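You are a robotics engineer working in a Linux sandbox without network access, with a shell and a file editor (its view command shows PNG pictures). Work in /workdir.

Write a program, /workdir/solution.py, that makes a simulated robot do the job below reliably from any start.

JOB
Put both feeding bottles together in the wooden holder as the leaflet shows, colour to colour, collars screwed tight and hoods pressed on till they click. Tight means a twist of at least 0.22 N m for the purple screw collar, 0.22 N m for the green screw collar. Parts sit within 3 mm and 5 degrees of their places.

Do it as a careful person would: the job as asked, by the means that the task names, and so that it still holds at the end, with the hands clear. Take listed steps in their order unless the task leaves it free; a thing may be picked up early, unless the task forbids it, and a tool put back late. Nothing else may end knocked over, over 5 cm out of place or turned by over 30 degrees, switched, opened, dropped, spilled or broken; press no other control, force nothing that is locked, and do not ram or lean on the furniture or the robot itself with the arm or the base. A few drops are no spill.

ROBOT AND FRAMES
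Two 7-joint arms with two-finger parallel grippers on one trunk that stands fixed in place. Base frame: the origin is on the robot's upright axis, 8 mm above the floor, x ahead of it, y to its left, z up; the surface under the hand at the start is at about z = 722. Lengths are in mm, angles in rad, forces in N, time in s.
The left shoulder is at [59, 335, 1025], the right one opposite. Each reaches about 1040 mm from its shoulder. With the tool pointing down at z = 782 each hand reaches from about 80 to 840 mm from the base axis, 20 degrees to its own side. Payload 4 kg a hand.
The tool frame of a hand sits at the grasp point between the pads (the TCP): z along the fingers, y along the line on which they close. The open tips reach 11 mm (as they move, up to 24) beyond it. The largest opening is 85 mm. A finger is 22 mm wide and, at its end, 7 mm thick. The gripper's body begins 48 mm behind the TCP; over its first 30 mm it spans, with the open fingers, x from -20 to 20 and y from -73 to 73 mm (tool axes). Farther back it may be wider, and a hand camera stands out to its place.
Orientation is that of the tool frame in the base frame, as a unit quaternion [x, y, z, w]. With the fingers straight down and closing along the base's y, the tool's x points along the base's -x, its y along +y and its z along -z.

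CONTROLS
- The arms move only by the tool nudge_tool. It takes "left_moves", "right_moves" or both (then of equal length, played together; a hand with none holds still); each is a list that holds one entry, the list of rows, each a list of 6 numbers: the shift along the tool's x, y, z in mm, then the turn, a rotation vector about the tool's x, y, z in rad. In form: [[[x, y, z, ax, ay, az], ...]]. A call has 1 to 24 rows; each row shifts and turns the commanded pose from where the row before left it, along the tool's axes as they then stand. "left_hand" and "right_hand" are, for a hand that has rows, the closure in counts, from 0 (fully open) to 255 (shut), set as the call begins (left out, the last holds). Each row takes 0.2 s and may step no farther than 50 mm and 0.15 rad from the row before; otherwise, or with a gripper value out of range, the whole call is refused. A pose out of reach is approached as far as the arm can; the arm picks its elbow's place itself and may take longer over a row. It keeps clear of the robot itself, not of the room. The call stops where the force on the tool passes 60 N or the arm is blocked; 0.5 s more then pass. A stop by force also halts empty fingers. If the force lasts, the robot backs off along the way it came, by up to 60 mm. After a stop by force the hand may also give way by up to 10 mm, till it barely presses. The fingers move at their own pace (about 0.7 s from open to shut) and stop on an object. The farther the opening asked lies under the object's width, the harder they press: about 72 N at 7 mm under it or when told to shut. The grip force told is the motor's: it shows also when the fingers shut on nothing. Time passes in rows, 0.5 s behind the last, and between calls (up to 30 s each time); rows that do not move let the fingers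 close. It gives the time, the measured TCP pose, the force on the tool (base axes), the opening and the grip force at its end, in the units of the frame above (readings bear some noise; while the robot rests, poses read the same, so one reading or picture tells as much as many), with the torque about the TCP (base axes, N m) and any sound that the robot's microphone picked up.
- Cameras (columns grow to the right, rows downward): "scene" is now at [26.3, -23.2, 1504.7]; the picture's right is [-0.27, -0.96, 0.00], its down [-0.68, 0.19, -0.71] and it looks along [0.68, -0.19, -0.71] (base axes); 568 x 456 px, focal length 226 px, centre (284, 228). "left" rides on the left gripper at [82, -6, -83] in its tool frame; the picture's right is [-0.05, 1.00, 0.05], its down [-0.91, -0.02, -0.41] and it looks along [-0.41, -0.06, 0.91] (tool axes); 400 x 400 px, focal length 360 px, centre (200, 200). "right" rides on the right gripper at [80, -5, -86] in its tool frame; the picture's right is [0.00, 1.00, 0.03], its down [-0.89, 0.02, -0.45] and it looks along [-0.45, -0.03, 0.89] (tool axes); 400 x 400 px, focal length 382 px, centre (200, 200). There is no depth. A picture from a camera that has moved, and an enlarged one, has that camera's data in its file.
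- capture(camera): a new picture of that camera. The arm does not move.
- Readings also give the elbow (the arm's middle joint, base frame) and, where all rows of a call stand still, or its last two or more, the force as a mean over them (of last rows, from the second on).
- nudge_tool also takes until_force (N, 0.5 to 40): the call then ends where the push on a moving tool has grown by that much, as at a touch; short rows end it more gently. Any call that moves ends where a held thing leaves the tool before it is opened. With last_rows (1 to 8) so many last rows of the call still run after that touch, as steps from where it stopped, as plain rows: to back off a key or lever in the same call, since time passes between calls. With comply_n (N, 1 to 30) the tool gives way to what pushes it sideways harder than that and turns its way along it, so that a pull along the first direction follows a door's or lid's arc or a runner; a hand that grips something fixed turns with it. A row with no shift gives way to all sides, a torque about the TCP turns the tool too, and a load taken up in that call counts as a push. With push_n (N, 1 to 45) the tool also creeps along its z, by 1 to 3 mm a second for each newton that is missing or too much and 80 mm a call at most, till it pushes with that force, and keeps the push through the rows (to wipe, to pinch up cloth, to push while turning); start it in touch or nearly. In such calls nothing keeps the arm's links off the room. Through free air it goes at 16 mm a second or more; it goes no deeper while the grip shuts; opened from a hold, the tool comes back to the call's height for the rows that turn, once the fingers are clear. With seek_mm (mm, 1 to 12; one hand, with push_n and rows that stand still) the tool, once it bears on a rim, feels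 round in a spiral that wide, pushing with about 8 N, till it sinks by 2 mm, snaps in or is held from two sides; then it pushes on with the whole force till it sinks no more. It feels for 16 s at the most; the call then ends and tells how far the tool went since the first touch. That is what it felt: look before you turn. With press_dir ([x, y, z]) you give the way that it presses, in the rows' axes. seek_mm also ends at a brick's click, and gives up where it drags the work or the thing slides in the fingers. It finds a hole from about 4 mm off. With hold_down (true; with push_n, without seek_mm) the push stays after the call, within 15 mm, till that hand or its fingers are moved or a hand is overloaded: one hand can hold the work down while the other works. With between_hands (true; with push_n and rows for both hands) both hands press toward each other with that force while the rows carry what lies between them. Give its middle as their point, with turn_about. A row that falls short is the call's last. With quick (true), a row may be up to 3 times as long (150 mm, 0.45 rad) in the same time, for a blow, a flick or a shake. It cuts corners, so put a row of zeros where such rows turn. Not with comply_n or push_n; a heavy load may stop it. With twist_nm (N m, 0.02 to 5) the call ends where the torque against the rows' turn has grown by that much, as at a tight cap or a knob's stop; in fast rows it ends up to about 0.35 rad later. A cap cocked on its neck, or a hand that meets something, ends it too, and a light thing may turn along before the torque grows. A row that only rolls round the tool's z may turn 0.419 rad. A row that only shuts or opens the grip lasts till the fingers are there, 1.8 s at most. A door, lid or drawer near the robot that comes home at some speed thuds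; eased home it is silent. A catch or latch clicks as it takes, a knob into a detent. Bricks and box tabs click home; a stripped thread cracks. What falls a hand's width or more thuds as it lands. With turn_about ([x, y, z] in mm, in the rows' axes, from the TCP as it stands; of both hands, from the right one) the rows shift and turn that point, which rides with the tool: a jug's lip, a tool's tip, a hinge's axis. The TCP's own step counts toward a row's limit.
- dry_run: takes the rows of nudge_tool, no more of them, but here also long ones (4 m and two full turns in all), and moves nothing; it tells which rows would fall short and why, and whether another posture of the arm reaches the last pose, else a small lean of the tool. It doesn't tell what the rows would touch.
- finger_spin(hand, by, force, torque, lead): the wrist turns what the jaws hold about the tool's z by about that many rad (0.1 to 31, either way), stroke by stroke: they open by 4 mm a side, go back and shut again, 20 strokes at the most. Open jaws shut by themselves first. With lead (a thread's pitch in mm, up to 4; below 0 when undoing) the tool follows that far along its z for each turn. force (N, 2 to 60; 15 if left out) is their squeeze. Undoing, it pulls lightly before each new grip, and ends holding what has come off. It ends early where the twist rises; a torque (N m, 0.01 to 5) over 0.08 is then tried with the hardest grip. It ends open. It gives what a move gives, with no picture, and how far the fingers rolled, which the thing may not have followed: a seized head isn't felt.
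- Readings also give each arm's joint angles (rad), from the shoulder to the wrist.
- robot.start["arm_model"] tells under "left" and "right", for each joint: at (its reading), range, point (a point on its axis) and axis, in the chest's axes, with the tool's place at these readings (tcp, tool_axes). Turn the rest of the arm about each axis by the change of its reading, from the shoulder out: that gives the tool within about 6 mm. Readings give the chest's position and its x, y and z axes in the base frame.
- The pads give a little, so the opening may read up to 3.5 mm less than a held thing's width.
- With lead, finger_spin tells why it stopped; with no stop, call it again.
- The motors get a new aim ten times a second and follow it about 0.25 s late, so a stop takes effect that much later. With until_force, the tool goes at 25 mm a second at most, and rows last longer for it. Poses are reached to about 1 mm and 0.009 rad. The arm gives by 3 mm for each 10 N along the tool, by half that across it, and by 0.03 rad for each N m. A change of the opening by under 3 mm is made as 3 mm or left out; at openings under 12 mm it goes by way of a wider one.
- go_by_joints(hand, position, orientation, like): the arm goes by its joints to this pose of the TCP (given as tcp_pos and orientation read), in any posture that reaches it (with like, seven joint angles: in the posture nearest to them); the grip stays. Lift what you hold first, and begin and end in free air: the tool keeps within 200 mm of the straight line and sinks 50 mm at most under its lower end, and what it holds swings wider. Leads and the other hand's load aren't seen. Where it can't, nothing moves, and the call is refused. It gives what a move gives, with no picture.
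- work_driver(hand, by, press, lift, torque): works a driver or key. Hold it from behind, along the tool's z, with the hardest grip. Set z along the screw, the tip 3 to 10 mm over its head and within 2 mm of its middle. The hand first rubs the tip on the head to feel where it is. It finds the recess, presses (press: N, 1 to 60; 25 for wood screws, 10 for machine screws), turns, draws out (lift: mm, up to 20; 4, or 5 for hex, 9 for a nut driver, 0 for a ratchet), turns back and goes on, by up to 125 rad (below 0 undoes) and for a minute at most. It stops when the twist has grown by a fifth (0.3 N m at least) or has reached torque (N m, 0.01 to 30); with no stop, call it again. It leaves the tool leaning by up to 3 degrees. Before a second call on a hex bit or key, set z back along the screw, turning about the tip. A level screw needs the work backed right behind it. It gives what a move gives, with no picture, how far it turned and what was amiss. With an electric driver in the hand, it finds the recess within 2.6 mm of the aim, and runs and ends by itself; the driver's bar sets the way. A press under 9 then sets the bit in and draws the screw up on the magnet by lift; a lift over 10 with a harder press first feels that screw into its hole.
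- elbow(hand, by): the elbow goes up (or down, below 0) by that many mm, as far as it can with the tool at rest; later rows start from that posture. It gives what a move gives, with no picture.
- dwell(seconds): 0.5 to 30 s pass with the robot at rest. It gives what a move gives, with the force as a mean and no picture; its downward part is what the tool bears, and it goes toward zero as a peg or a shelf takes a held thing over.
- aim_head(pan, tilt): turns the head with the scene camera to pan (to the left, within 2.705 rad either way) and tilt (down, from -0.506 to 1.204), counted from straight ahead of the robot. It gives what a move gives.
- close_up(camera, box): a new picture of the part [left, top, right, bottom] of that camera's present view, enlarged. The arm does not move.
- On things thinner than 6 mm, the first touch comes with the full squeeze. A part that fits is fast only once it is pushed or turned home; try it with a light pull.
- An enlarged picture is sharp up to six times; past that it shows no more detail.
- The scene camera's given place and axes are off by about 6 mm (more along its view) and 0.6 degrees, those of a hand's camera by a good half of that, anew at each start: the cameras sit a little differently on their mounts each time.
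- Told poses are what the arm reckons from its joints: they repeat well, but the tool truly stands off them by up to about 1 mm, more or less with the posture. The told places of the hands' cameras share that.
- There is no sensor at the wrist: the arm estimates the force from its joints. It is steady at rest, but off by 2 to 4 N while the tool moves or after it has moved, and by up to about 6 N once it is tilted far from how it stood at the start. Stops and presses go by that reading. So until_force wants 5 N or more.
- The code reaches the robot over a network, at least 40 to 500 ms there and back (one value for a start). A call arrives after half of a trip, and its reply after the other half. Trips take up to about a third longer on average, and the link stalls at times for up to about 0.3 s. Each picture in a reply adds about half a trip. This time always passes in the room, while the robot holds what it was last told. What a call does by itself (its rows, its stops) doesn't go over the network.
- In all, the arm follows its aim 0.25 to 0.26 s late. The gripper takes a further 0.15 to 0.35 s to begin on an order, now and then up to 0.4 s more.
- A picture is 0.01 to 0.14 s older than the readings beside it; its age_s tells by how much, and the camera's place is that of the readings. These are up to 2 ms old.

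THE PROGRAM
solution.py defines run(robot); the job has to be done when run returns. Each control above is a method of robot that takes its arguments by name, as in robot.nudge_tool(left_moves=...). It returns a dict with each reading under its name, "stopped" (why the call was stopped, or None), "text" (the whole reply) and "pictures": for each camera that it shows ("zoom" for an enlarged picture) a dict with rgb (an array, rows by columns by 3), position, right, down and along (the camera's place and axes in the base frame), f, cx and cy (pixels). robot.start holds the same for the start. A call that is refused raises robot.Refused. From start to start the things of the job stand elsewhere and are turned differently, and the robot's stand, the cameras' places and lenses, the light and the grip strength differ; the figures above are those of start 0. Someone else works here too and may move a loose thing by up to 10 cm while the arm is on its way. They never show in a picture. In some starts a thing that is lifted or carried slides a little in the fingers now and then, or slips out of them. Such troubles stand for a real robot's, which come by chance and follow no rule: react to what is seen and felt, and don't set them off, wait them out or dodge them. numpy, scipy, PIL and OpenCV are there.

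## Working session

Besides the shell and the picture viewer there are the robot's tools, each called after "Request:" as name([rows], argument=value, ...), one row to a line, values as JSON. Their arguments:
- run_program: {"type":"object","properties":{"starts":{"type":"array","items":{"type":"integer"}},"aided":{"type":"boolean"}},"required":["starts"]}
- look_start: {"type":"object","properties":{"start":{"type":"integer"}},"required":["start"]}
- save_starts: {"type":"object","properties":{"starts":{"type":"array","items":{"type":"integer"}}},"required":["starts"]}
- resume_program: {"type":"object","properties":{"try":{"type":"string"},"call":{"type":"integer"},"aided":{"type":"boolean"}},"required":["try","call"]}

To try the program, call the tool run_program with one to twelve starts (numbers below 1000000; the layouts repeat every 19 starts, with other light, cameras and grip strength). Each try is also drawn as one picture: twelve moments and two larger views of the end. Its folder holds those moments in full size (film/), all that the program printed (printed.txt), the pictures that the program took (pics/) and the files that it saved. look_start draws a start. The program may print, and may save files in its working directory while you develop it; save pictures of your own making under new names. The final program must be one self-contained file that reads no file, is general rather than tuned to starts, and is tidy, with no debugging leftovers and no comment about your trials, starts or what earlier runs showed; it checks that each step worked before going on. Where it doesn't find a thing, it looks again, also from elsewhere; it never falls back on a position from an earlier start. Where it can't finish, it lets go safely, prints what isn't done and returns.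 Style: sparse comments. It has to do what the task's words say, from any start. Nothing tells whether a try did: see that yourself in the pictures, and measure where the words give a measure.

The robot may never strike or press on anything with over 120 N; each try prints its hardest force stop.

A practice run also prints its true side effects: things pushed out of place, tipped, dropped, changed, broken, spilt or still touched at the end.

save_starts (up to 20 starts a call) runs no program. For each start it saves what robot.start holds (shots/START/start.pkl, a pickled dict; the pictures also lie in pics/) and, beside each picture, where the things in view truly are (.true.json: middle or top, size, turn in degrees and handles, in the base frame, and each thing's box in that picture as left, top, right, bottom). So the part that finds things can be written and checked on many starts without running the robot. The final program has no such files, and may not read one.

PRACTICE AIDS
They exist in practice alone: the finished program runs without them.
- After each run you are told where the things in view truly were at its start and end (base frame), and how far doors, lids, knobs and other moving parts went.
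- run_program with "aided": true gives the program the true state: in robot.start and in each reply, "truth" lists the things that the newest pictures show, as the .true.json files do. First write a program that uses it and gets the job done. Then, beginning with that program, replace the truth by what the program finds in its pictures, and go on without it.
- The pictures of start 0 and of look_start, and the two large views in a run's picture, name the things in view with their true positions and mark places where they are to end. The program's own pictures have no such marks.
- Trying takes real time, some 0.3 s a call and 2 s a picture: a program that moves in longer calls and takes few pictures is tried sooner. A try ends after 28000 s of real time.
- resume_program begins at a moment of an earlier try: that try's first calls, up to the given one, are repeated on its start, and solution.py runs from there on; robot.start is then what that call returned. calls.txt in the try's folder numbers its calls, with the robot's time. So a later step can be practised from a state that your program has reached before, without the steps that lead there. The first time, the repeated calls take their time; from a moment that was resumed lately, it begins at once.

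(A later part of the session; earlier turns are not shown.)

```bash
cd /workdir; ls; wc -l src/*.py; ls tries 2>/dev/null | tail -20
```

```text
dev
m.png
m2.png
pics
runs
shots
solution.py
src
src_040
src_045
start0
    96 src/a_base.py
   248 src/b_shapes.py
   193 src/c_fit.py
   219 src/d_find.py
   148 src/e_table.py
   208 src/f_arm.py
   266 src/g_plan.py
   751 src/h_job.py
  2129 total
```

```bash
cd /workdir; cat src/h_job.py
```

```text
# ---------------------------------------------------------------- the job

SURE = 0.38
TOUCH = 7
PUSH = 50
# The twist asked for, and what the torque reading may add in a slow turn.
PROOF = 0.22 + 0.14
# A grip makes these oval, so they are let go this far over their seats and then pushed home.
SOFT = {"teat": 7, "hood": 0}


def name_of(kind, colour):
    return f"{colour} {kind}" if kind not in PAINTS else f"{kind} of the {colour} bottle"


def solve_cameras(marks, sights):
    """The hand cameras' errors, the marks' places, the table's height and the scale.

    Each hand saw one mark from several sides: `sights` holds its (view, fitted body) pairs.
    """
    def unpack(x):
        rows = x[2:].reshape(-1, 8)
        return rows[:, :6], [Body(mark.kind, [*row[6:], x[0]], x[1], colour=mark.colour)
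                             for mark, row in zip(marks, rows)]

    def misfit(x):
        out = []
        for error, mark, pairs in zip(*unpack(x), sights):
            out.append(error / [2.5, 2.5, 2.5, 0.005, 0.005, 0.005])
            for view, body in pairs:
                true = view.corrected(error)
                seen = view.axes @ (body.middle - view.eye) * mark.scale / body.scale
                off = true.axes @ (mark.middle - true.eye) - seen
                out.append((off - 0.7 * unit(seen) * (off @ unit(seen))) / 0.25)
        return np.concatenate(out)

    start = np.concatenate([[marks[0].p[2], marks[0].scale], *([0] * 6 + [*mark.p[:2]] for mark in marks)])
    result = least_squares(misfit, least_squares(misfit, start, x_scale="jac").x, x_scale="jac", loss="soft_l1")
    return *unpack(result.x), float(np.sqrt(np.mean(result.fun ** 2)))


class Strokes:
    """Turns a collar on, gripping it anew at `yaw` for each stroke."""

    def __init__(self, hand, collar, home, yaw, tilt, pressing):
        self.hand, self.collar, self.home, self.yaw, self.tilt, self.pressing = hand, collar, home, yaw, tilt, pressing
        self.lead = 0.5 * collar.scale

    def regrip(self, under):
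        """Goes back and shuts the fingers to `under` mm less than the collar's width; gives their force."""
        hand, now = self.hand, heading(np.cross(UP, self.hand.R[:, 1]))
        by = (self.yaw - now + 0.5) % (2 * np.pi) - 0.5
        poses = [grasp_pose(self.collar, a, self.tilt) for a in np.linspace(now, now + by, int(abs(by) / 0.14) + 2)]
        if hand.follow(poses)["stopped"]:
            raise Trouble("the hand met something beside the collar")
        if length(hand.p - poses[-1][0]) > 0.7:
            hand.move(*poses[-1])
        hand.grip(0 if self.pressing else width_of(self.collar) - under)
        if not hand.grips or abs(hand.opening - width_of(self.collar)) > 6:
            raise Trouble("the fingers missed the collar")
        return float(hand.reading("grip_force"))

    def twist(self, by, step, torque):
        """Turns and lets go; tells whether the torque was reached."""
        hand, collar = self.hand, self.collar
        back = hand.press(min(PUSH, hand.reading("grip_force") / 2))[0] if self.pressing else None
        p, R = hand.p, hand.R
        turns = [(turn(-UP * a), 2 + self.lead * a) for a in np.linspace(0, by, int(by / step) + 2)]
        stopped = hand.follow([(collar.p + T @ (p - collar.p) - UP * down, T @ R) for T, down in turns],
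                              twist_nm=torque)["stopped"]
        if not stopped:
            collar.p[2] = max(self.home, collar.p[2] - self.lead * by)
        if not stopped and self.pressing:
            hand.move(hand.p + back)
        hand.grip(width_of(collar) + SNUG)
        return "torque" in str(stopped)

    def run_down(self, stroke, again):
        """Turns the collar to its stop with a grip that can slip, then tries it slowly with the full grip."""
        def proved():
            force = self.regrip(20)
            return self.twist(min(stroke, 0.3), 0.02, PROOF if again else np.clip(0.009 * force, PROOF, 0.6))

        to_go, under = (self.collar.p[2] - self.home) / self.lead, 7
        for turned in np.arange(stroke, to_go + stroke + 8, stroke):
            under = np.clip(under * 35 / self.regrip(under), 3, 20)
            if (self.twist(stroke, 0.12, 0.5) or turned > to_go + 1) and proved() and proved():
                return True
        return False


class Job:
    def __init__(self, robot):
        self.rig = Rig(robot)
        self.hands = [Hand(self.rig, name) for name in SIDES]
        self.table = Table()
        self.plan = Planner(self.table, self.hands)
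        self.head_error = np.zeros(6)
        self.marks, self.sights, self.mark_pixels, self.poor_marks = [], [], [], []
        self.overview = None
        self.misses, self.fumbles, self.slides_left, self.lost = 0, 0, 3, {}
        self.staged = None
        self.doubtful = None
        self.turned, self.fast = [], []

    # moving about

    def travel(self, hand, p, R):
        path = self.plan.path(hand, p, R)
        if not path:
            raise Trouble(f"the {hand.name} hand has no clear way")
        up, over, down, posture = path
        for pose, far in ((up, False), (over, True), (down, False)):
            shift, spin = length(pose[0] - hand.p), length(turn_of(pose[1] @ hand.R.T))
            if far and (shift > 90 or spin > 0.2):
                hand.swing_to(*pose, posture)
            elif (shift > 3 or spin > 0.02) and hand.move(*pose)["stopped"]:
                raise Trouble(f"the {hand.name} hand was stopped on its way")

    def park(self, hand):
        if length(hand.p - hand.rest[0]) > 20:
            self.travel(hand, *hand.rest)

    def rise(self, hand):
        """Lifts the hand straight up till it and its load are clear."""
        p, R = hand.p, hand.R
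        top = p
        for up in range(0, 160, 10):
            q = hand.joints(p + UP * up, R)
            if q is not None:
                top = p + UP * up
                if self.plan.gap(hand, top, R, q) > 15:
                    break
        if top[2] > p[2] + 1:
            hand.move(top, step=12)

    def approach(self, hand, p, R, body):
        """Takes the hand near (p, R), to where it sees a body."""
        self.travel(hand, *self.plan.vantage(hand, p, R, body))

    def line_up(self, hand, p, R):
        """Brings the hand from where it looked to just at or over (p, R)."""
        if length((hand.p - p)[:2]) > 25 or hand.p[2] < p[2] - 15 or length(turn_of(R @ hand.R.T)) > 0.2:
            self.travel(hand, p, R)
        hand.settle(at_height(p, hand.p[2]), R)

    # looking

    def survey(self):
        """Maps the table from a mosaic of the head camera's close-ups."""
        for hand in self.hands:
            self.park(hand)
        whole = View.of(self.rig.call("capture", camera="scene")["pictures"]["scene"])
        self.table.rim = Sighting(whole, self.table).rim()
        pixels = whole.project(np.array([[*p, self.table.z + up] for p in self.table.rim for up in (0, 60)]))
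        zoom = 800 / whole.f
        tile = (whole.size / zoom).astype(int)
        low, high = (np.clip(v, 0, whole.size - tile) for v in (pixels.min(axis=0), pixels.max(axis=0) - tile))
        mosaic = View(cv2.resize(whole.rgb, None, fx=zoom, fy=zoom), whole.eye, whole.axes, whole.f * zoom,
                      (whole.centre + 0.5) * zoom - 0.5)
        steps = [np.linspace(a, b, int(np.ceil((b - a) / n)) + 1).astype(int) for a, b, n in zip(low, high, tile)]
        for corner in itertools.product(*steps):
            box = np.r_[corner, corner + tile].tolist()
            part = View.of(self.rig.call("close_up", camera="scene", box=box)["pictures"]["zoom"])
            k = mosaic.f / part.f
            cv2.warpAffine(part.rgb, np.c_[k * np.eye(2), mosaic.centre - k * part.centre], mosaic.size.tolist(),
                           mosaic.rgb, cv2.INTER_LINEAR, cv2.BORDER_TRANSPARENT)
        self.overview = mosaic.cropped((low + high + tile) / 2 * zoom, ((high - low + tile) / 2 + [10, 50]) * zoom)
        self.read_overview()

    def read_overview(self):
        self.table.take_in(self.overview.corrected(self.head_error), [h.held for h in self.hands if h.held])

    def sweep(self, likely):
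        """Takes a hand's camera over some likely places, then over the whole table; gives (hand, sighting)."""
        table = self.table
        grid = [np.array([x, y, table.z]) for x in (470, 660, 850) for y in range(-560, 561, 280)]
        looks = [(at_height(spot, table.z), 350, *way) for way in ((0, 0.4), (1.5, 0), (-1.5, 0)) for spot in likely]
        looks += [(spot, 420, 0, 0.4) for spot in sorted(grid, key=lambda spot: length(spot - likely[0]))]
        for spot, distance, yaw, tilt in looks:
            hand = min(self.hands, key=lambda h: length(h.shoulder - spot))
            out = heading(spot - hand.shoulder)
            tools = [turn(level(out - np.pi / 2) * lean) @ tool_axes(out + yaw, tilt) for lean in (0, 0.2, 0.4, 0.6, -0.3)]
            poses = [(spot - R @ (hand.lens.eye + distance * hand.lens.axes[2]), R) for R in tools]
            self.park(self.plan.other(hand))
            for pose in self.plan.clear_poses(hand, poses, 20)[:1]:
                self.travel(hand, *pose)
                yield hand, Sighting(hand.look(), table)

    def find_holder(self):
        table = self.table
        for _, sighting in self.sweep([np.array([*table.rim.mean(axis=0), table.z])]):
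            for holder in sighting.find([("holder", None)], table.bodies()):
                return table.move_holder(holder)
        raise Trouble("the holder is nowhere to be seen")

    def hunt(self, sort):
        """Looks from nearby for a part that the head camera does not show well."""
        for hand, sighting in self.sweep([*self.lost.get(sort, []), self.table.holder.p]):
            for guesses in sighting.hints(*sort):
                match = self.glance(hand, guesses[0], 25)
                body = wobbled(match, [match(guess, ASKEW, 8, 4) for guess in guesses])
                if body.score > SURE + 0.08 and sighting.paint_area(body) > 60:
                    return body
        raise Trouble(f"the {sort[0]} is nowhere to be seen")

    def locate(self, sort):
        table = self.table
        if self.misses >= 2:
            self.misses, table.loose = 0, [b for b in table.loose if b.sort != sort]
        elif all(b.sort != sort for b in table.loose):
            self.survey()
        if all(b.sort != sort for b in table.loose):
            table.loose.append(self.hunt(sort))
        return [b for b in table.loose if b.sort == sort]

    def screens(self, hand, body):
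        return hand.screens(hand.p, hand.R) + self.table.bodies(but=[body])

    def calibrate(self, hand):
        """Finds the error of a hand's camera by looking at one small part from several sides."""
        table = self.table

        def unfitness(body):
            room = table.clearance(dots(body.at(90)), [body])
            return (abs(length((body.p - hand.shoulder)[:2]) - 480) / 100 + (80 - room) / 25 + 5 * body.lean
                    + ("insert", "collar", "teat").index(body.kind) / 2 - 2 * body.score
                    + 3 * sum(length(body.p - p) < 20 for p in self.poor_marks))

        mark = min((b for b in table.loose if b.kind in ("insert", "collar", "teat")), key=unfitness, default=None)
        if mark is None:
            raise Trouble("no small part is to be seen")
        self.park(self.plan.other(hand))
        self.poor_marks.append(mark.p)
        out, guess, pairs = heading(mark.p - hand.shoulder), mark, []
        for yaw, tilt, distance in ((0, 0, 230), (-2, 0, 190), (0, 0.45, 200), (0, -0.2, 300), (2, 0, 190)):
            tools = [turn(level(out - np.pi / 2) * lean) @ tool_axes(out + yaw, tilt) for lean in np.arange(0, 1, 0.1)]
            poses = [(guess.middle - R[:, 2] * (distance + more), R) for R in tools for more in (0, 60)]
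            poses = self.plan.clear_poses(hand, poses, 35)
            if not poses:
                continue
            self.travel(hand, *poses[0])
            search = 24 if pairs else 42
            view, screens = hand.look(guess, search), self.screens(hand, mark)
            free = freedom((10, 10, 10), (0.005, 0.005, 0))
            body = clearest(fit(view, guess.posed(guess.p + k * (guess.middle - view.eye)), free, screens, search)
                            for k in np.linspace(-0.12, 0.12, 13))
            if body.score > SURE:
                pairs.append((view, body))
                middle = view.on_plane(view.project(body.middle), mark.middle[2])
                scale = body.scale * length(middle - view.eye) / length(body.middle - view.eye)
                guess = Body(mark.kind, at_height(middle, mark.p[2]), scale, colour=mark.colour)
            elif not pairs:
                break
        if len(pairs) < 4:
            raise Trouble(f"the {hand.name} camera lost sight of its mark")
        errors, marks, misfit = solve_cameras([*self.marks, guess], [*self.sights, pairs])
        if misfit > 1.5:
            raise Trouble(f"the {hand.name} camera's views disagree")
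        self.marks, self.poor_marks = marks, []
        self.sights.append(pairs)
        self.mark_pixels.append(self.overview.corrected(self.head_error).project(mark.middle))
        hand.table_tint = np.median(np.vstack([tints(view.rgb).reshape(-1, 3) for view, _ in pairs]), axis=0)
        for each, error in zip(self.hands, errors):
            each.camera_error = error
        table.z, table.scale, table.loose = marks[0].p[2], marks[0].scale, []
        self.align_head()

    def align_head(self):
        """Corrects the head camera so that it sees the marks where the hands measured them."""
        spread = np.array([5, 5, 8, 0.008, 0.008, 0.008])
        places = np.array([mark.middle for mark in self.marks])

        def misfit(x):
            return np.r_[x, (self.overview.corrected(x * spread).project(places) - self.mark_pixels).ravel()]

        self.head_error = least_squares(misfit, np.zeros(6)).x * spread
        self.read_overview()

    def glance(self, hand, body, margin):
        """Takes a close-up of a body. Gives a function that fits a guess to it, by outline and by colour."""
        view, screens = hand.look(body, margin), self.screens(hand, body)
        painted = paints(tints(view.rgb) - hand.table_tint, self.table.tint, hue_only=True)

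        def match(guess, free, search, reach=2.0, tries=1):
            seen = clearest(fit(view, guess, free, screens, search, reach, rank=rank) for rank in range(tries))
            if seen.bottom < self.table.z or (guess.bottom < self.table.z + 2 and abs(free[2]).max() < 1):
                seen.p = seen.p + along_sight(view, seen, self.table.z)
            seen.score *= min(1, 2 * paint_share(view, painted, seen, screens), 3 * share_shown(view, seen, screens))
            # A bare bottle neck looks much like an insert.
            seen.score *= 0.8 if seen.kind == "insert" else 1
            return seen

        return match

    def examine(self, hand, body, search):
< truncated lines 299-456 >
...ad_tilt, stack, rim + 45 - seat[2])
        if not np.isfinite(cost):
            raise Trouble("its seat is out of reach with this grip")
        R = tool_axes(yaw, hand.load_tilt)
        self.bring_near(hand, R, seat)
        for _ in range(4):
            p, R = self.upright_pose(hand, R, at_height(seat, rim + 22))
            self.approach(hand, p, R, self.base_of(colour))
            self.examine_fixed(hand, colour)
            self.examine_held(hand)
            seat = table.seat(kind, colour)
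            p, R = self.upright_pose(hand, hand.R, seat)
            self.travel(hand, p + UP * (rim + 20 - seat[2]), R)
            hand.settle(p + UP * (rim + 5 - seat[2]), R)
            goal = p + UP * SOFT.get(kind, -1)
            short = self.lower(hand, goal, R)
            if short > 6 and kind not in SOFT and hand.grips:
                hand.nudge([np.zeros(6)] * 5, push_n=10, seek_mm=4, press_dir=(-UP @ hand.R).tolist())
                short = self.lower(hand, at_height(hand.p, goal[2]), R)
            if 2.7 < short < 10 and kind not in SOFT and hand.grips:
                back, _ = hand.press(PUSH / 2)
                short = hand.p[2] - goal[2]
                hand.move(hand.p + back)
            if short < 6 or not hand.grips:
                break
            hand.move(p + UP * (rim + 22 - seat[2]), step=10)
        else:
            raise Trouble(f"the {kind} does not go into its seat")
        felt_home = hand.grips and short < 2.7
        stack.append(self.release(hand).posed(seat, np.eye(3)))
        if not self.seated(hand, colour):
            raise Trouble(f"the {kind} is not in its seat")
        if felt_home and kind in ("insert", "tube") and stack[-1].p[2] < seat[2] + 2.5:
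            self.fast.append(stack[-1])
        self.doubtful, self.plan.tried = None, []

    def seated(self, hand, colour):
        """Looks whether the newest part of a bottle sits upright on it; if not, it counts as loose again."""
        table, stack = self.table, self.table.stacks[colour]
        part = stack[-1]
        self.approach(hand, hand.p, hand.R, part)
        table.loose = [b for b in table.loose if b.sort != part.sort or not table.perched(b)]
        match, free = self.glance(hand, part, 14), freedom((2, 2, 2), (0.04, 0.04, 0))
        home, put_on = (table.seat(part.kind, colour, heights) for heights in (HOME, PUT_ON))
        seen = clearest(match(part.posed(at_height(home, z)), free, search)
                        for z in np.arange(home[2], put_on[2] + 6, 3.5) for search in (0, 12))
        for lift, lean, a in itertools.product((7, 18), (0.1, 0.4, 0.7), HEADINGS[::4]):
            if seen.score < 0.45 and part not in self.turned + self.fast:
                askew = part.posed(put_on + UP * lift)
                askew = match(askew.turned(turn(level(a) * lean), askew.middle), 2.5 * free, 16, 3)
                seen = askew if askew.score > max(seen.score, SURE) + 0.08 else seen
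        if seen.score > 0.85 * SURE and seen.lean < 0.2 and seen.p[2] < put_on[2] + 10:
            table.move_stack(colour, seen.p)
            part.p[2] = max(seen.p[2], home[2]) if part.kind != "bottle" and part not in self.fast else home[2]
            return True
        if part in self.turned:
            raise Trouble("the collar is not where it was")
        stack.pop()
        table.loose += [seen] if seen.score > SURE else []
        return False

    def review(self, colour):
        """Finds out how far a bottle has really got; its next part may be on it if that is not on the table."""
        table, stack = self.table, self.table.stacks[colour]
        missing = table.missing(table.stacked() + [b for b in table.loose if not table.perched(b)])
        for sort in [sort_of(kind, colour) for kind in ORDER[len(stack):][:1]]:
            if sort in missing and set(stack[1:]) <= set(self.fast):
                stack.append(Body(sort[0], table.seat(sort[0], colour), table.scale, colour=sort[1]))
        before = list(table.loose)
        while stack and set(table.loose) <= set(before):
            hand, R = self.plan.reach_for(stack[-1], stack + [b for b in table.loose if table.perched(b)])
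            self.park(self.plan.other(hand))
            self.approach(hand, stack[-1].top + UP * 60, R, stack[-1])
            if self.seated(hand, colour):
                break
        self.doubtful = None
        self.read_overview()

    def add(self, kind, colour):
        """Fetches a part and puts it on its bottle, with stops on the table where it has to be gripped anew."""
        table = self.table
        for hand in self.hands:
            if hand.held:
                return self.put_on(hand, colour)
        for _ in range(8):
            self.doubtful = colour
            bodies = self.locate(sort_of(kind, colour))
            seat, stack = table.seat(kind, colour), table.stacks[colour]
            side = np.sign(seat[1] - table.holder.p[1])
            body = max(bodies, key=lambda b: side * b.p[1] + 2000 * (b is self.staged or table.perched(b)))
            self.doubtful = colour if table.perched(body) else None
            errand = body, body.posed(seat, np.eye(3)), stack, table.rim_of(colour) + 45 - seat[2]
            (cost, hand, tilt, yaw, _), apart = self.plan.carry(*errand)
            goal = None
            if cost >= (12 if kind == "tube" or body is self.staged else apart + 0.6):
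                detour = self.plan.stopover(*errand)
                if detour[0] < cost + 2 and (cost == np.inf or body is not self.staged):
                    cost, hand, tilt, yaw, goal_yaw, goal = detour
            if cost == np.inf or (self.fumbles >= 3 and body.lean > 0.3):
                self.drag(body)
                continue
            self.plan.tried.append((hand, tilt))
            if self.pick(hand, body, yaw, tilt):
                if not goal:
                    return self.put_on(hand, colour)
                self.set_down(hand, goal, goal.R @ tool_axes(goal_yaw, tilt))
                self.staged = table.loose[-1]
            self.plan.tried.pop()
        raise Trouble(f"the {kind} cannot be gripped well")

    def enclose(self, hand, colour, k, yaw, tilt, rise, low=None):
        """Brings the open fingers down round the holder (k = 0) or the k-th part of a bottle."""
        def part():
            return [self.table.holder, *self.table.stacks[colour]][k]

        hand.grip(width_of(part()) + SNUG)
        p, R = grasp_pose(part(), yaw, tilt, low)
        self.approach(hand, p + UP * rise, R, self.base_of(colour))
        self.examine_fixed(hand, colour)
        p, R = grasp_pose(part(), yaw, tilt, low)
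        self.line_up(hand, p + UP * rise, R)
        if self.lower(hand, p, R, 5) > 3:
            raise Trouble(f"the fingers met something beside the {part().kind}")
        hand.settle(p, R)

    def clamp(self, hand, body):
        hand.grip(width_of(body) - 14)
        if not hand.grips:
            raise Trouble(f"the fingers missed the {body.kind}")

    def slide_holder(self):
        """Slides the empty holder a little, by the wood between its holes, if both hands need that to get at it."""
        table, self.slides_left = self.table, self.slides_left - 1
        place, grip = self.plan.holder_place()
        if grip:
            hand, yaw, tilt = grip
            self.park(self.plan.other(hand))
            self.enclose(hand, COLOURS[0], 0, yaw, tilt, 60)
            self.clamp(hand, place)
            p, R = grasp_pose(place, yaw, tilt)
            hand.move(p + UP, R, step=4, until_force=2 * TOUCH)
            hand.grip(width_of(place) + SNUG)
            hand.move(hand.p + UP * 60, step=15)
            table.move_holder(place)
            self.approach(hand, hand.p, hand.R, table.holder)
            self.examine_fixed(hand, COLOURS[0])
            self.survey()
        self.slides_left = 0

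    def screw(self, colour):
        """Screws a collar tight. The other hand holds the bottle; where it cannot, the bottle is pressed down."""
        table, stack = self.table, self.table.stacks[colour]
        bottle, collar = stack[0], stack[-1]
        home, again = table.seat("collar", colour, HOME)[2], collar in self.turned
        _, turning, hold = self.plan.screwing(stack)
        if not turning:
            raise Trouble("the collar is out of reach")
        hand, yaw, tilt, stroke = turning
        helper, self.doubtful = self.plan.other(hand), colour
        self.park(hand if hold else helper)
        if hold:
            self.enclose(helper, colour, 1, *hold, 130 * table.scale, STEADY_AT)
            self.clamp(helper, bottle)
        self.enclose(hand, colour, len(stack), yaw - stroke / 2, tilt, 65)
        self.turned.append(collar)
        tight = Strokes(hand, collar, home, yaw, tilt, pressing=not hold).run_down(stroke, again)
        hand.move(hand.p + UP * 65, step=15)
        self.seated(hand, colour)
        if hold:
            self.park(hand)
            helper.grip(width_of(bottle) + SNUG)
            helper.move(helper.p + UP * 130 * table.scale, step=15)
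        if not tight or collar.p[2] > home + (3 if again else 1.2):
            raise Trouble("the collar has not come tight yet")
        self.mark_fast(colour)

    def mark_fast(self, colour):
        part = self.table.stacks[colour][-1]
        part.p = self.table.seat(part.kind, colour, HOME)
        self.fast.append(part)
        self.doubtful = None

    def push_home(self, colour):
        """Presses a bottle's newest part home with the shut finger tips, and feels how high it then stands."""
        table, stack = self.table, self.table.stacks[colour]
        part, self.doubtful = stack[-1], colour
        hand, R = self.plan.reach_for(part, stack)
        tip = lowest_tip(R)
        self.park(self.plan.other(hand))
        self.approach(hand, part.top - tip + UP * 30, R, self.base_of(colour))
        self.examine_fixed(hand, colour)
        self.travel(hand, part.top - tip + UP * 30, R)
        hand.grip(0)
        hand.settle(part.top - tip + UP * 12, R)
        top = part.posed(table.seat(part.kind, colour, HOME)).top
        self.lower(hand, top - tip, R)
        back, snapped = hand.press(18 if part.kind in ("tube", "teat") else PUSH)
        proud = (hand.p + tip - top)[2]
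        hand.move(hand.p + back + UP * 30, step=15)
        hand.grip(width_of(part) + SPARE)
        if not self.seated(hand, colour) or (proud < -5.5 and part.kind != "teat" and not snapped):
            raise Trouble(f"the {part.kind} has left its seat")
        if proud > 5.5 and part.top[2] > top[2] + 3 and not snapped:
            table.loose.append(stack.pop())
            self.doubtful = None
        if proud > (4.5 if snapped else 2) or (part.kind == "teat" and part.top[2] > top[2] + 3):
            raise Trouble(f"the {part.kind} does not go home")
        self.mark_fast(colour)

    # keeping on

    def withdraw(self, keep):
        """Frees and parks the hands. They put down what they hold, but may `keep` a tube, which cannot stand."""
        for hand in sorted(self.hands, key=lambda h: h.R[2, 2]):
            if hand.held and not hand.grips:
                self.lost[hand.held.sort], hand.held = [hand.p], None
            if hand.reading("contact_force")[2] > 12:
                hand.move(hand.p + UP * 0.7 * hand.reading("contact_force")[2])
            if not hand.held:
                hand.grip(hand.opening + 15)
            self.rise(hand)
            if hand.held and not (keep and hand.held.kind == "tube"):
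                self.put_aside(hand)
            self.park(hand)

    def put_aside(self, hand):
        """Lowers the load onto a bare place and lets go; upright if the arm can, but a tube aslant."""
        leans = (1.5, -1.5, 1, -1, 0.5, -0.5) if hand.held.kind == "tube" else (0, None)
        for lean, spot, a in itertools.product(leans, self.table.free_spots()[:10], (0, 0.8, -0.8)):
            R = turn(UP * (heading(spot - hand.shoulder) + a - heading(np.cross(UP, hand.R[:, 1])))) @ hand.R
            R = R if lean is None else self.upright_pose(hand, R, spot, turn(R[:, 1] * lean) @ UP)[1]
            load = hand.held.carried(spot - R @ hand.held.middle, R).resting(spot[2])
            p = load.p - R @ hand.held.p
            over = p + UP * 40, R
            if hand.joints(p, R) is not None and self.plan.clear_poses(hand, [over], 25) and self.plan.path(hand, *over):
                self.travel(hand, *over)
                break
        self.lower(hand, hand.p - UP * (hand.load.bottom - self.table.z + 1), hand.R)
        self.release(hand)

    def recover(self, keep):
        self.withdraw(keep)
        self.survey()
        if self.doubtful and not any(hand.held for hand in self.hands):
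            self.review(self.doubtful)

    def begin(self):
        self.rig.call("aim_head", pan=0.0, tilt=0.9)
        for hand in self.hands:
            hand.swing_to(*hand.rest, hand.joints(*hand.rest))
        self.survey()

    def steps_left(self):
        """What is still to do, in the leaflet's order, as (name, method, arguments)."""
        table = self.table
        if table.clutter is None:
            yield "looking over the table", self.begin, []
        for hand in self.hands[len(self.marks):]:
            yield f"checking the {hand.name} camera", self.calibrate, [hand]
        if not table.holder:
            yield "finding the holder", self.find_holder, []
        if self.slides_left:
            yield "bringing the holder within reach", self.slide_holder, []
        far_first = sorted(COLOURS, key=lambda colour: -table.seat("bottle", colour)[0]) if table.holder else COLOURS
        for (k, kind), colour in itertools.product(enumerate(ORDER), far_first):
            stack = table.stacks[colour]
            if len(stack) <= k:
                yield f"placing the {name_of(kind, colour)}", self.add, [kind, colour]
            if k and not (len(stack) > k and stack[k] in self.fast):
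                fasten = self.screw if kind == "collar" else self.push_home
                yield f"fastening the {name_of(kind, colour)}", fasten, [colour]

    def run(self):
        failures, upset = Counter(), False
        while (step := next(self.steps_left(), None)) and failures[step[0]] < 10:
            name, method, arguments = step
            if upset and self.table.clutter is not None:
                method, arguments = self.recover, [failures[name] == 1]
            upset = not attempt(name, method, *arguments)
            failures[name] += upset
        any(attempt("drawing back", self.withdraw, False) for _ in range(3))
        left = [name for name, _, _ in self.steps_left()]
        print("Not done: " + ", ".join(left) if left else "Both bottles are put together.")


def attempt(name, method, *arguments):
    try:
        method(*arguments)
    except Exception as trouble:
        print(f"While {name}: {trouble}")
        return False
    return True


def run(robot):
    Job(robot).run()
```

```bash
cd /workdir; sed -n 296,460p src/h_job.py
```

```text
        return match

    def examine(self, hand, body, search):
        """Measures a loose part anew and enters it in the map."""
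        table, match = self.table, self.glance(hand, body, search + 4)
        seen = match(body, ASKEW if table.perched(body) else sliding(body, 4, 0.7), search, tries=4)
        if search > 10:
            plain = body.lean < 0.1 and seen.score > 0.55
            guesses = [pose.posed(pose.p + at_height(body.middle - pose.middle, 0))
                       for pose in table.poses(*body.sort, fallen=True) if abs(pose.axis[2]) > 0.99 or not plain]
            rivals = [seen, clearest(match(guess, sliding(guess, 4, 0.7), search, 3) for guess in guesses)]
            rivals += [] if plain else [wobbled(match, rivals)]
            doubts = 0.08 * table.perched(body), 0.02, 0.1
            seen = rivals[np.argmax([b.score - d - 0.2 * table.afloat(b, [body]) for b, d in zip(rivals, doubts)])]
        table.loose.remove(body)
        if seen.score < SURE:
            self.misses, self.lost[body.sort] = self.misses + 1, [body.middle]
            raise Trouble(f"the {body.kind} is not where it was seen")
        table.loose.append(seen)
        self.staged = seen if body is self.staged else None
        return seen

    def examine_held(self, hand):
        """Measures how the load sits in the fingers."""
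        if not hand.grips:
            raise Trouble(f"the {hand.held.kind} has slipped out of the fingers")
        seen = fit_held(hand.look(hand.load, 10), hand.load, Fingers(hand.p, hand.R, hand.opening))
        if seen.score < 0.8 * SURE:
            raise Trouble(f"the {seen.kind} does not sit in the fingers as it should")
        hand.held = seen.seen_from(hand.p, hand.R)

    def base_of(self, colour):
        """The thing by which the next part's seat is measured."""
        return ([self.table.holder] + [b for b in self.table.stacks[colour] if b.kind != "tube"])[-1]

    def examine_fixed(self, hand, colour):
        """Measures anew where a bottle, or its empty hole, is."""
        table, body = self.table, self.base_of(colour)
        seen = self.glance(hand, body, 16)(body, sliding(body, 3, 0.7), 14, tries=4)
        if seen.score < 0.85 * SURE:
            raise Trouble(f"the {body.kind} is not where it was")
        if body is table.holder:
            table.move_holder(seen)
        else:
            table.move_stack(colour, seen.p)

    # handling

    def lower(self, hand, p, R, step=2.5):
        """Moves down to p, feeling for a touch; tells how far short it ended."""
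        touches = 0
        for _ in range(12):
            before = hand.p[2]
            goal = p if before - p[2] < 16 * step else at_height(p, before - 12 * step)
            touched = bool(hand.move(goal, R, step, until_force=TOUCH)["stopped"])
            touches += touched
            if hand.p[2] < p[2] + 2.7 or hand.p[2] > before - 0.7 or touches == 3 or (goal is p and not touched):
                break
        return hand.p[2] - p[2]

    def pick(self, hand, body, yaw, tilt):
        """Lifts a part, unless it turns out to lie in a way that needs another grip; tells whether it did."""
        table, width, planned = self.table, width_of(body, tilt), body
        self.park(self.plan.other(hand))
        hand.grip(width + SPARE)
        p, R = grasp_pose(body, yaw, tilt)
        rise = UP * max(55, body.surface[:, 2].max() + 40 - p[2])
        self.approach(hand, p + rise, R, body)
        for search in (22, 8, 8, 8):
            if search > 10 or share_shown(hand.camera(hand.p, hand.R), body, self.screens(hand, body)) > 0.3:
                body = self.examine(hand, body, search)
            if angle(planned.axis, body.axis) > 0.3 or abs(planned.middle[2] - body.middle[2]) > 15:
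                return False
            self.fumbles += search > 10
            body.R = swing(planned.axis, body.axis) @ planned.R
            p, R = grasp_pose(body, yaw, tilt)
            slack = 7 if table.perched(body) else 3
            if length(hand.p - p) < slack:
                break
            if search > 10:
                self.line_up(hand, p + rise, R)
            else:
                hand.settle(at_height(p, hand.p[2]), R)
            if self.lower(hand, p, R, 5) > slack:
                raise Trouble(f"the fingers met something beside the {body.kind}")
        hand.settle(p, R)
        closed = width - (4.5 if body.kind == "hood" else 7)
        hand.grip(closed)
        least, more = (1.5, 3.3) if body.kind in SOFT else (40, 7)
        if hand.reading("grip_force") < least:
            hand.grip(closed - more)
        table.loose.remove(body)
        if not hand.grips or hand.opening > width + 4:
            hand.grip(width + SPARE)
            raise Trouble(f"the fingers missed the {body.kind}")
        squash = min(1, hand.opening / width) if body.kind in SOFT else 1
        held = Body(body.kind, body.p, body.scale, body.R @ turn(UP * yaw), body.colour, squash)
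        hand.held = held.seen_from(hand.p, hand.R)
        hand.held.p[1] -= hand.held.at(GRIPS[body.kind][1])[1]
        if hand.move(hand.p + rise, step=12)["stopped"] or not hand.grips:
            raise Trouble(f"the {body.kind} did not come up with the hand")
        self.misses = self.fumbles = 0
        return True

    def upright_pose(self, hand, R, foot, axis=UP):
        """The tool's pose, near R, in which its load stands at `foot`."""
        R = swing(R @ hand.held.axis, axis) @ R
        return foot - R @ hand.held.p, R

    def release(self, hand):
        """Lets go and lifts the hand clear; gives the body as it was left."""
        load = hand.load
        hand.grip(width_of(load, hand.load_tilt) + SPARE)
        hand.held = None
        hand.move(hand.p + UP * max(40, load.surface[:, 2].max() + 38 - hand.p[2]), step=15)
        return Body(load.kind, load.p, load.scale, load.R, load.colour)

    def set_down(self, hand, goal, R):
        """Puts the load on a bare place of the table."""
        self.travel(hand, *self.upright_pose(hand, R, goal.p + UP * 40, goal.axis))
        self.examine_held(hand)
        p, R = self.upright_pose(hand, hand.R, goal.p, goal.axis)
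        hand.settle(p + UP * 12, R)
        self.lower(hand, p - UP, R)
        self.table.loose.append(goal.posed(at_height(self.release(hand).p, goal.p[2])))

    def drag(self, body):
        """Draws a part that the fingers cannot get round to a freer place."""
        self.misses += 1
        hand, p, R, _ = self.plan.dragging(body)
        self.park(self.plan.other(hand))
        self.approach(hand, p + UP * 60, R, body)
        body = self.examine(hand, body, 22)
        hand, p, R, shift = self.plan.dragging(body)
        self.park(self.plan.other(hand))
        self.travel(hand, p + UP * 60, R)
        hand.grip(0)
        self.table.loose.remove(body)
        self.misses, self.fumbles, self.lost[body.sort] = 0, 0, [body.middle + shift]
        on_it = hand.move(p, step=2.5, until_force=5)["stopped"]
        hand.move(hand.p + shift - UP * 3 * bool(on_it), step=4, until_force=2 * TOUCH)
        hand.move(hand.p + UP * 50, step=15)
        hand.grip(40)

    def bring_near(self, hand, R, seat):
        """Carries the load low over the table, as far toward its seat as there is room."""
        for _ in range(2):
            ends = [at_height(p, self.table.z + 60) for p in (seat, hand.load.p)]
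            feet = np.linspace(*ends, int(length(ends[1] - ends[0]) / 30) + 1)[:-2]
            for pose in self.plan.clear_poses(hand, [self.upright_pose(hand, R, foot) for foot in feet], 25):
                path = self.plan.path(hand, *pose)
                if path and path[1][0][2] < pose[0][2] + 65:
                    self.travel(hand, *pose)
                    break

    def put_on(self, hand, colour):
        """Sets the load into its seat on one of the bottles."""
        table, kind, self.doubtful = self.table, hand.held.kind, colour
        stack, seat, rim = table.stacks[colour], table.seat(kind, colour), table.rim_of(colour)
        placed = hand.held.posed(seat, np.eye(3))
        cost, yaw = self.plan.best_yaw(hand, placed, hand.load_tilt, stack, rim + 45 - seat[2])
        if not np.isfinite(cost):
            raise Trouble("its seat is out of reach with this grip")
        R = tool_axes(yaw, hand.load_tilt)
        self.bring_near(hand, R, seat)
```

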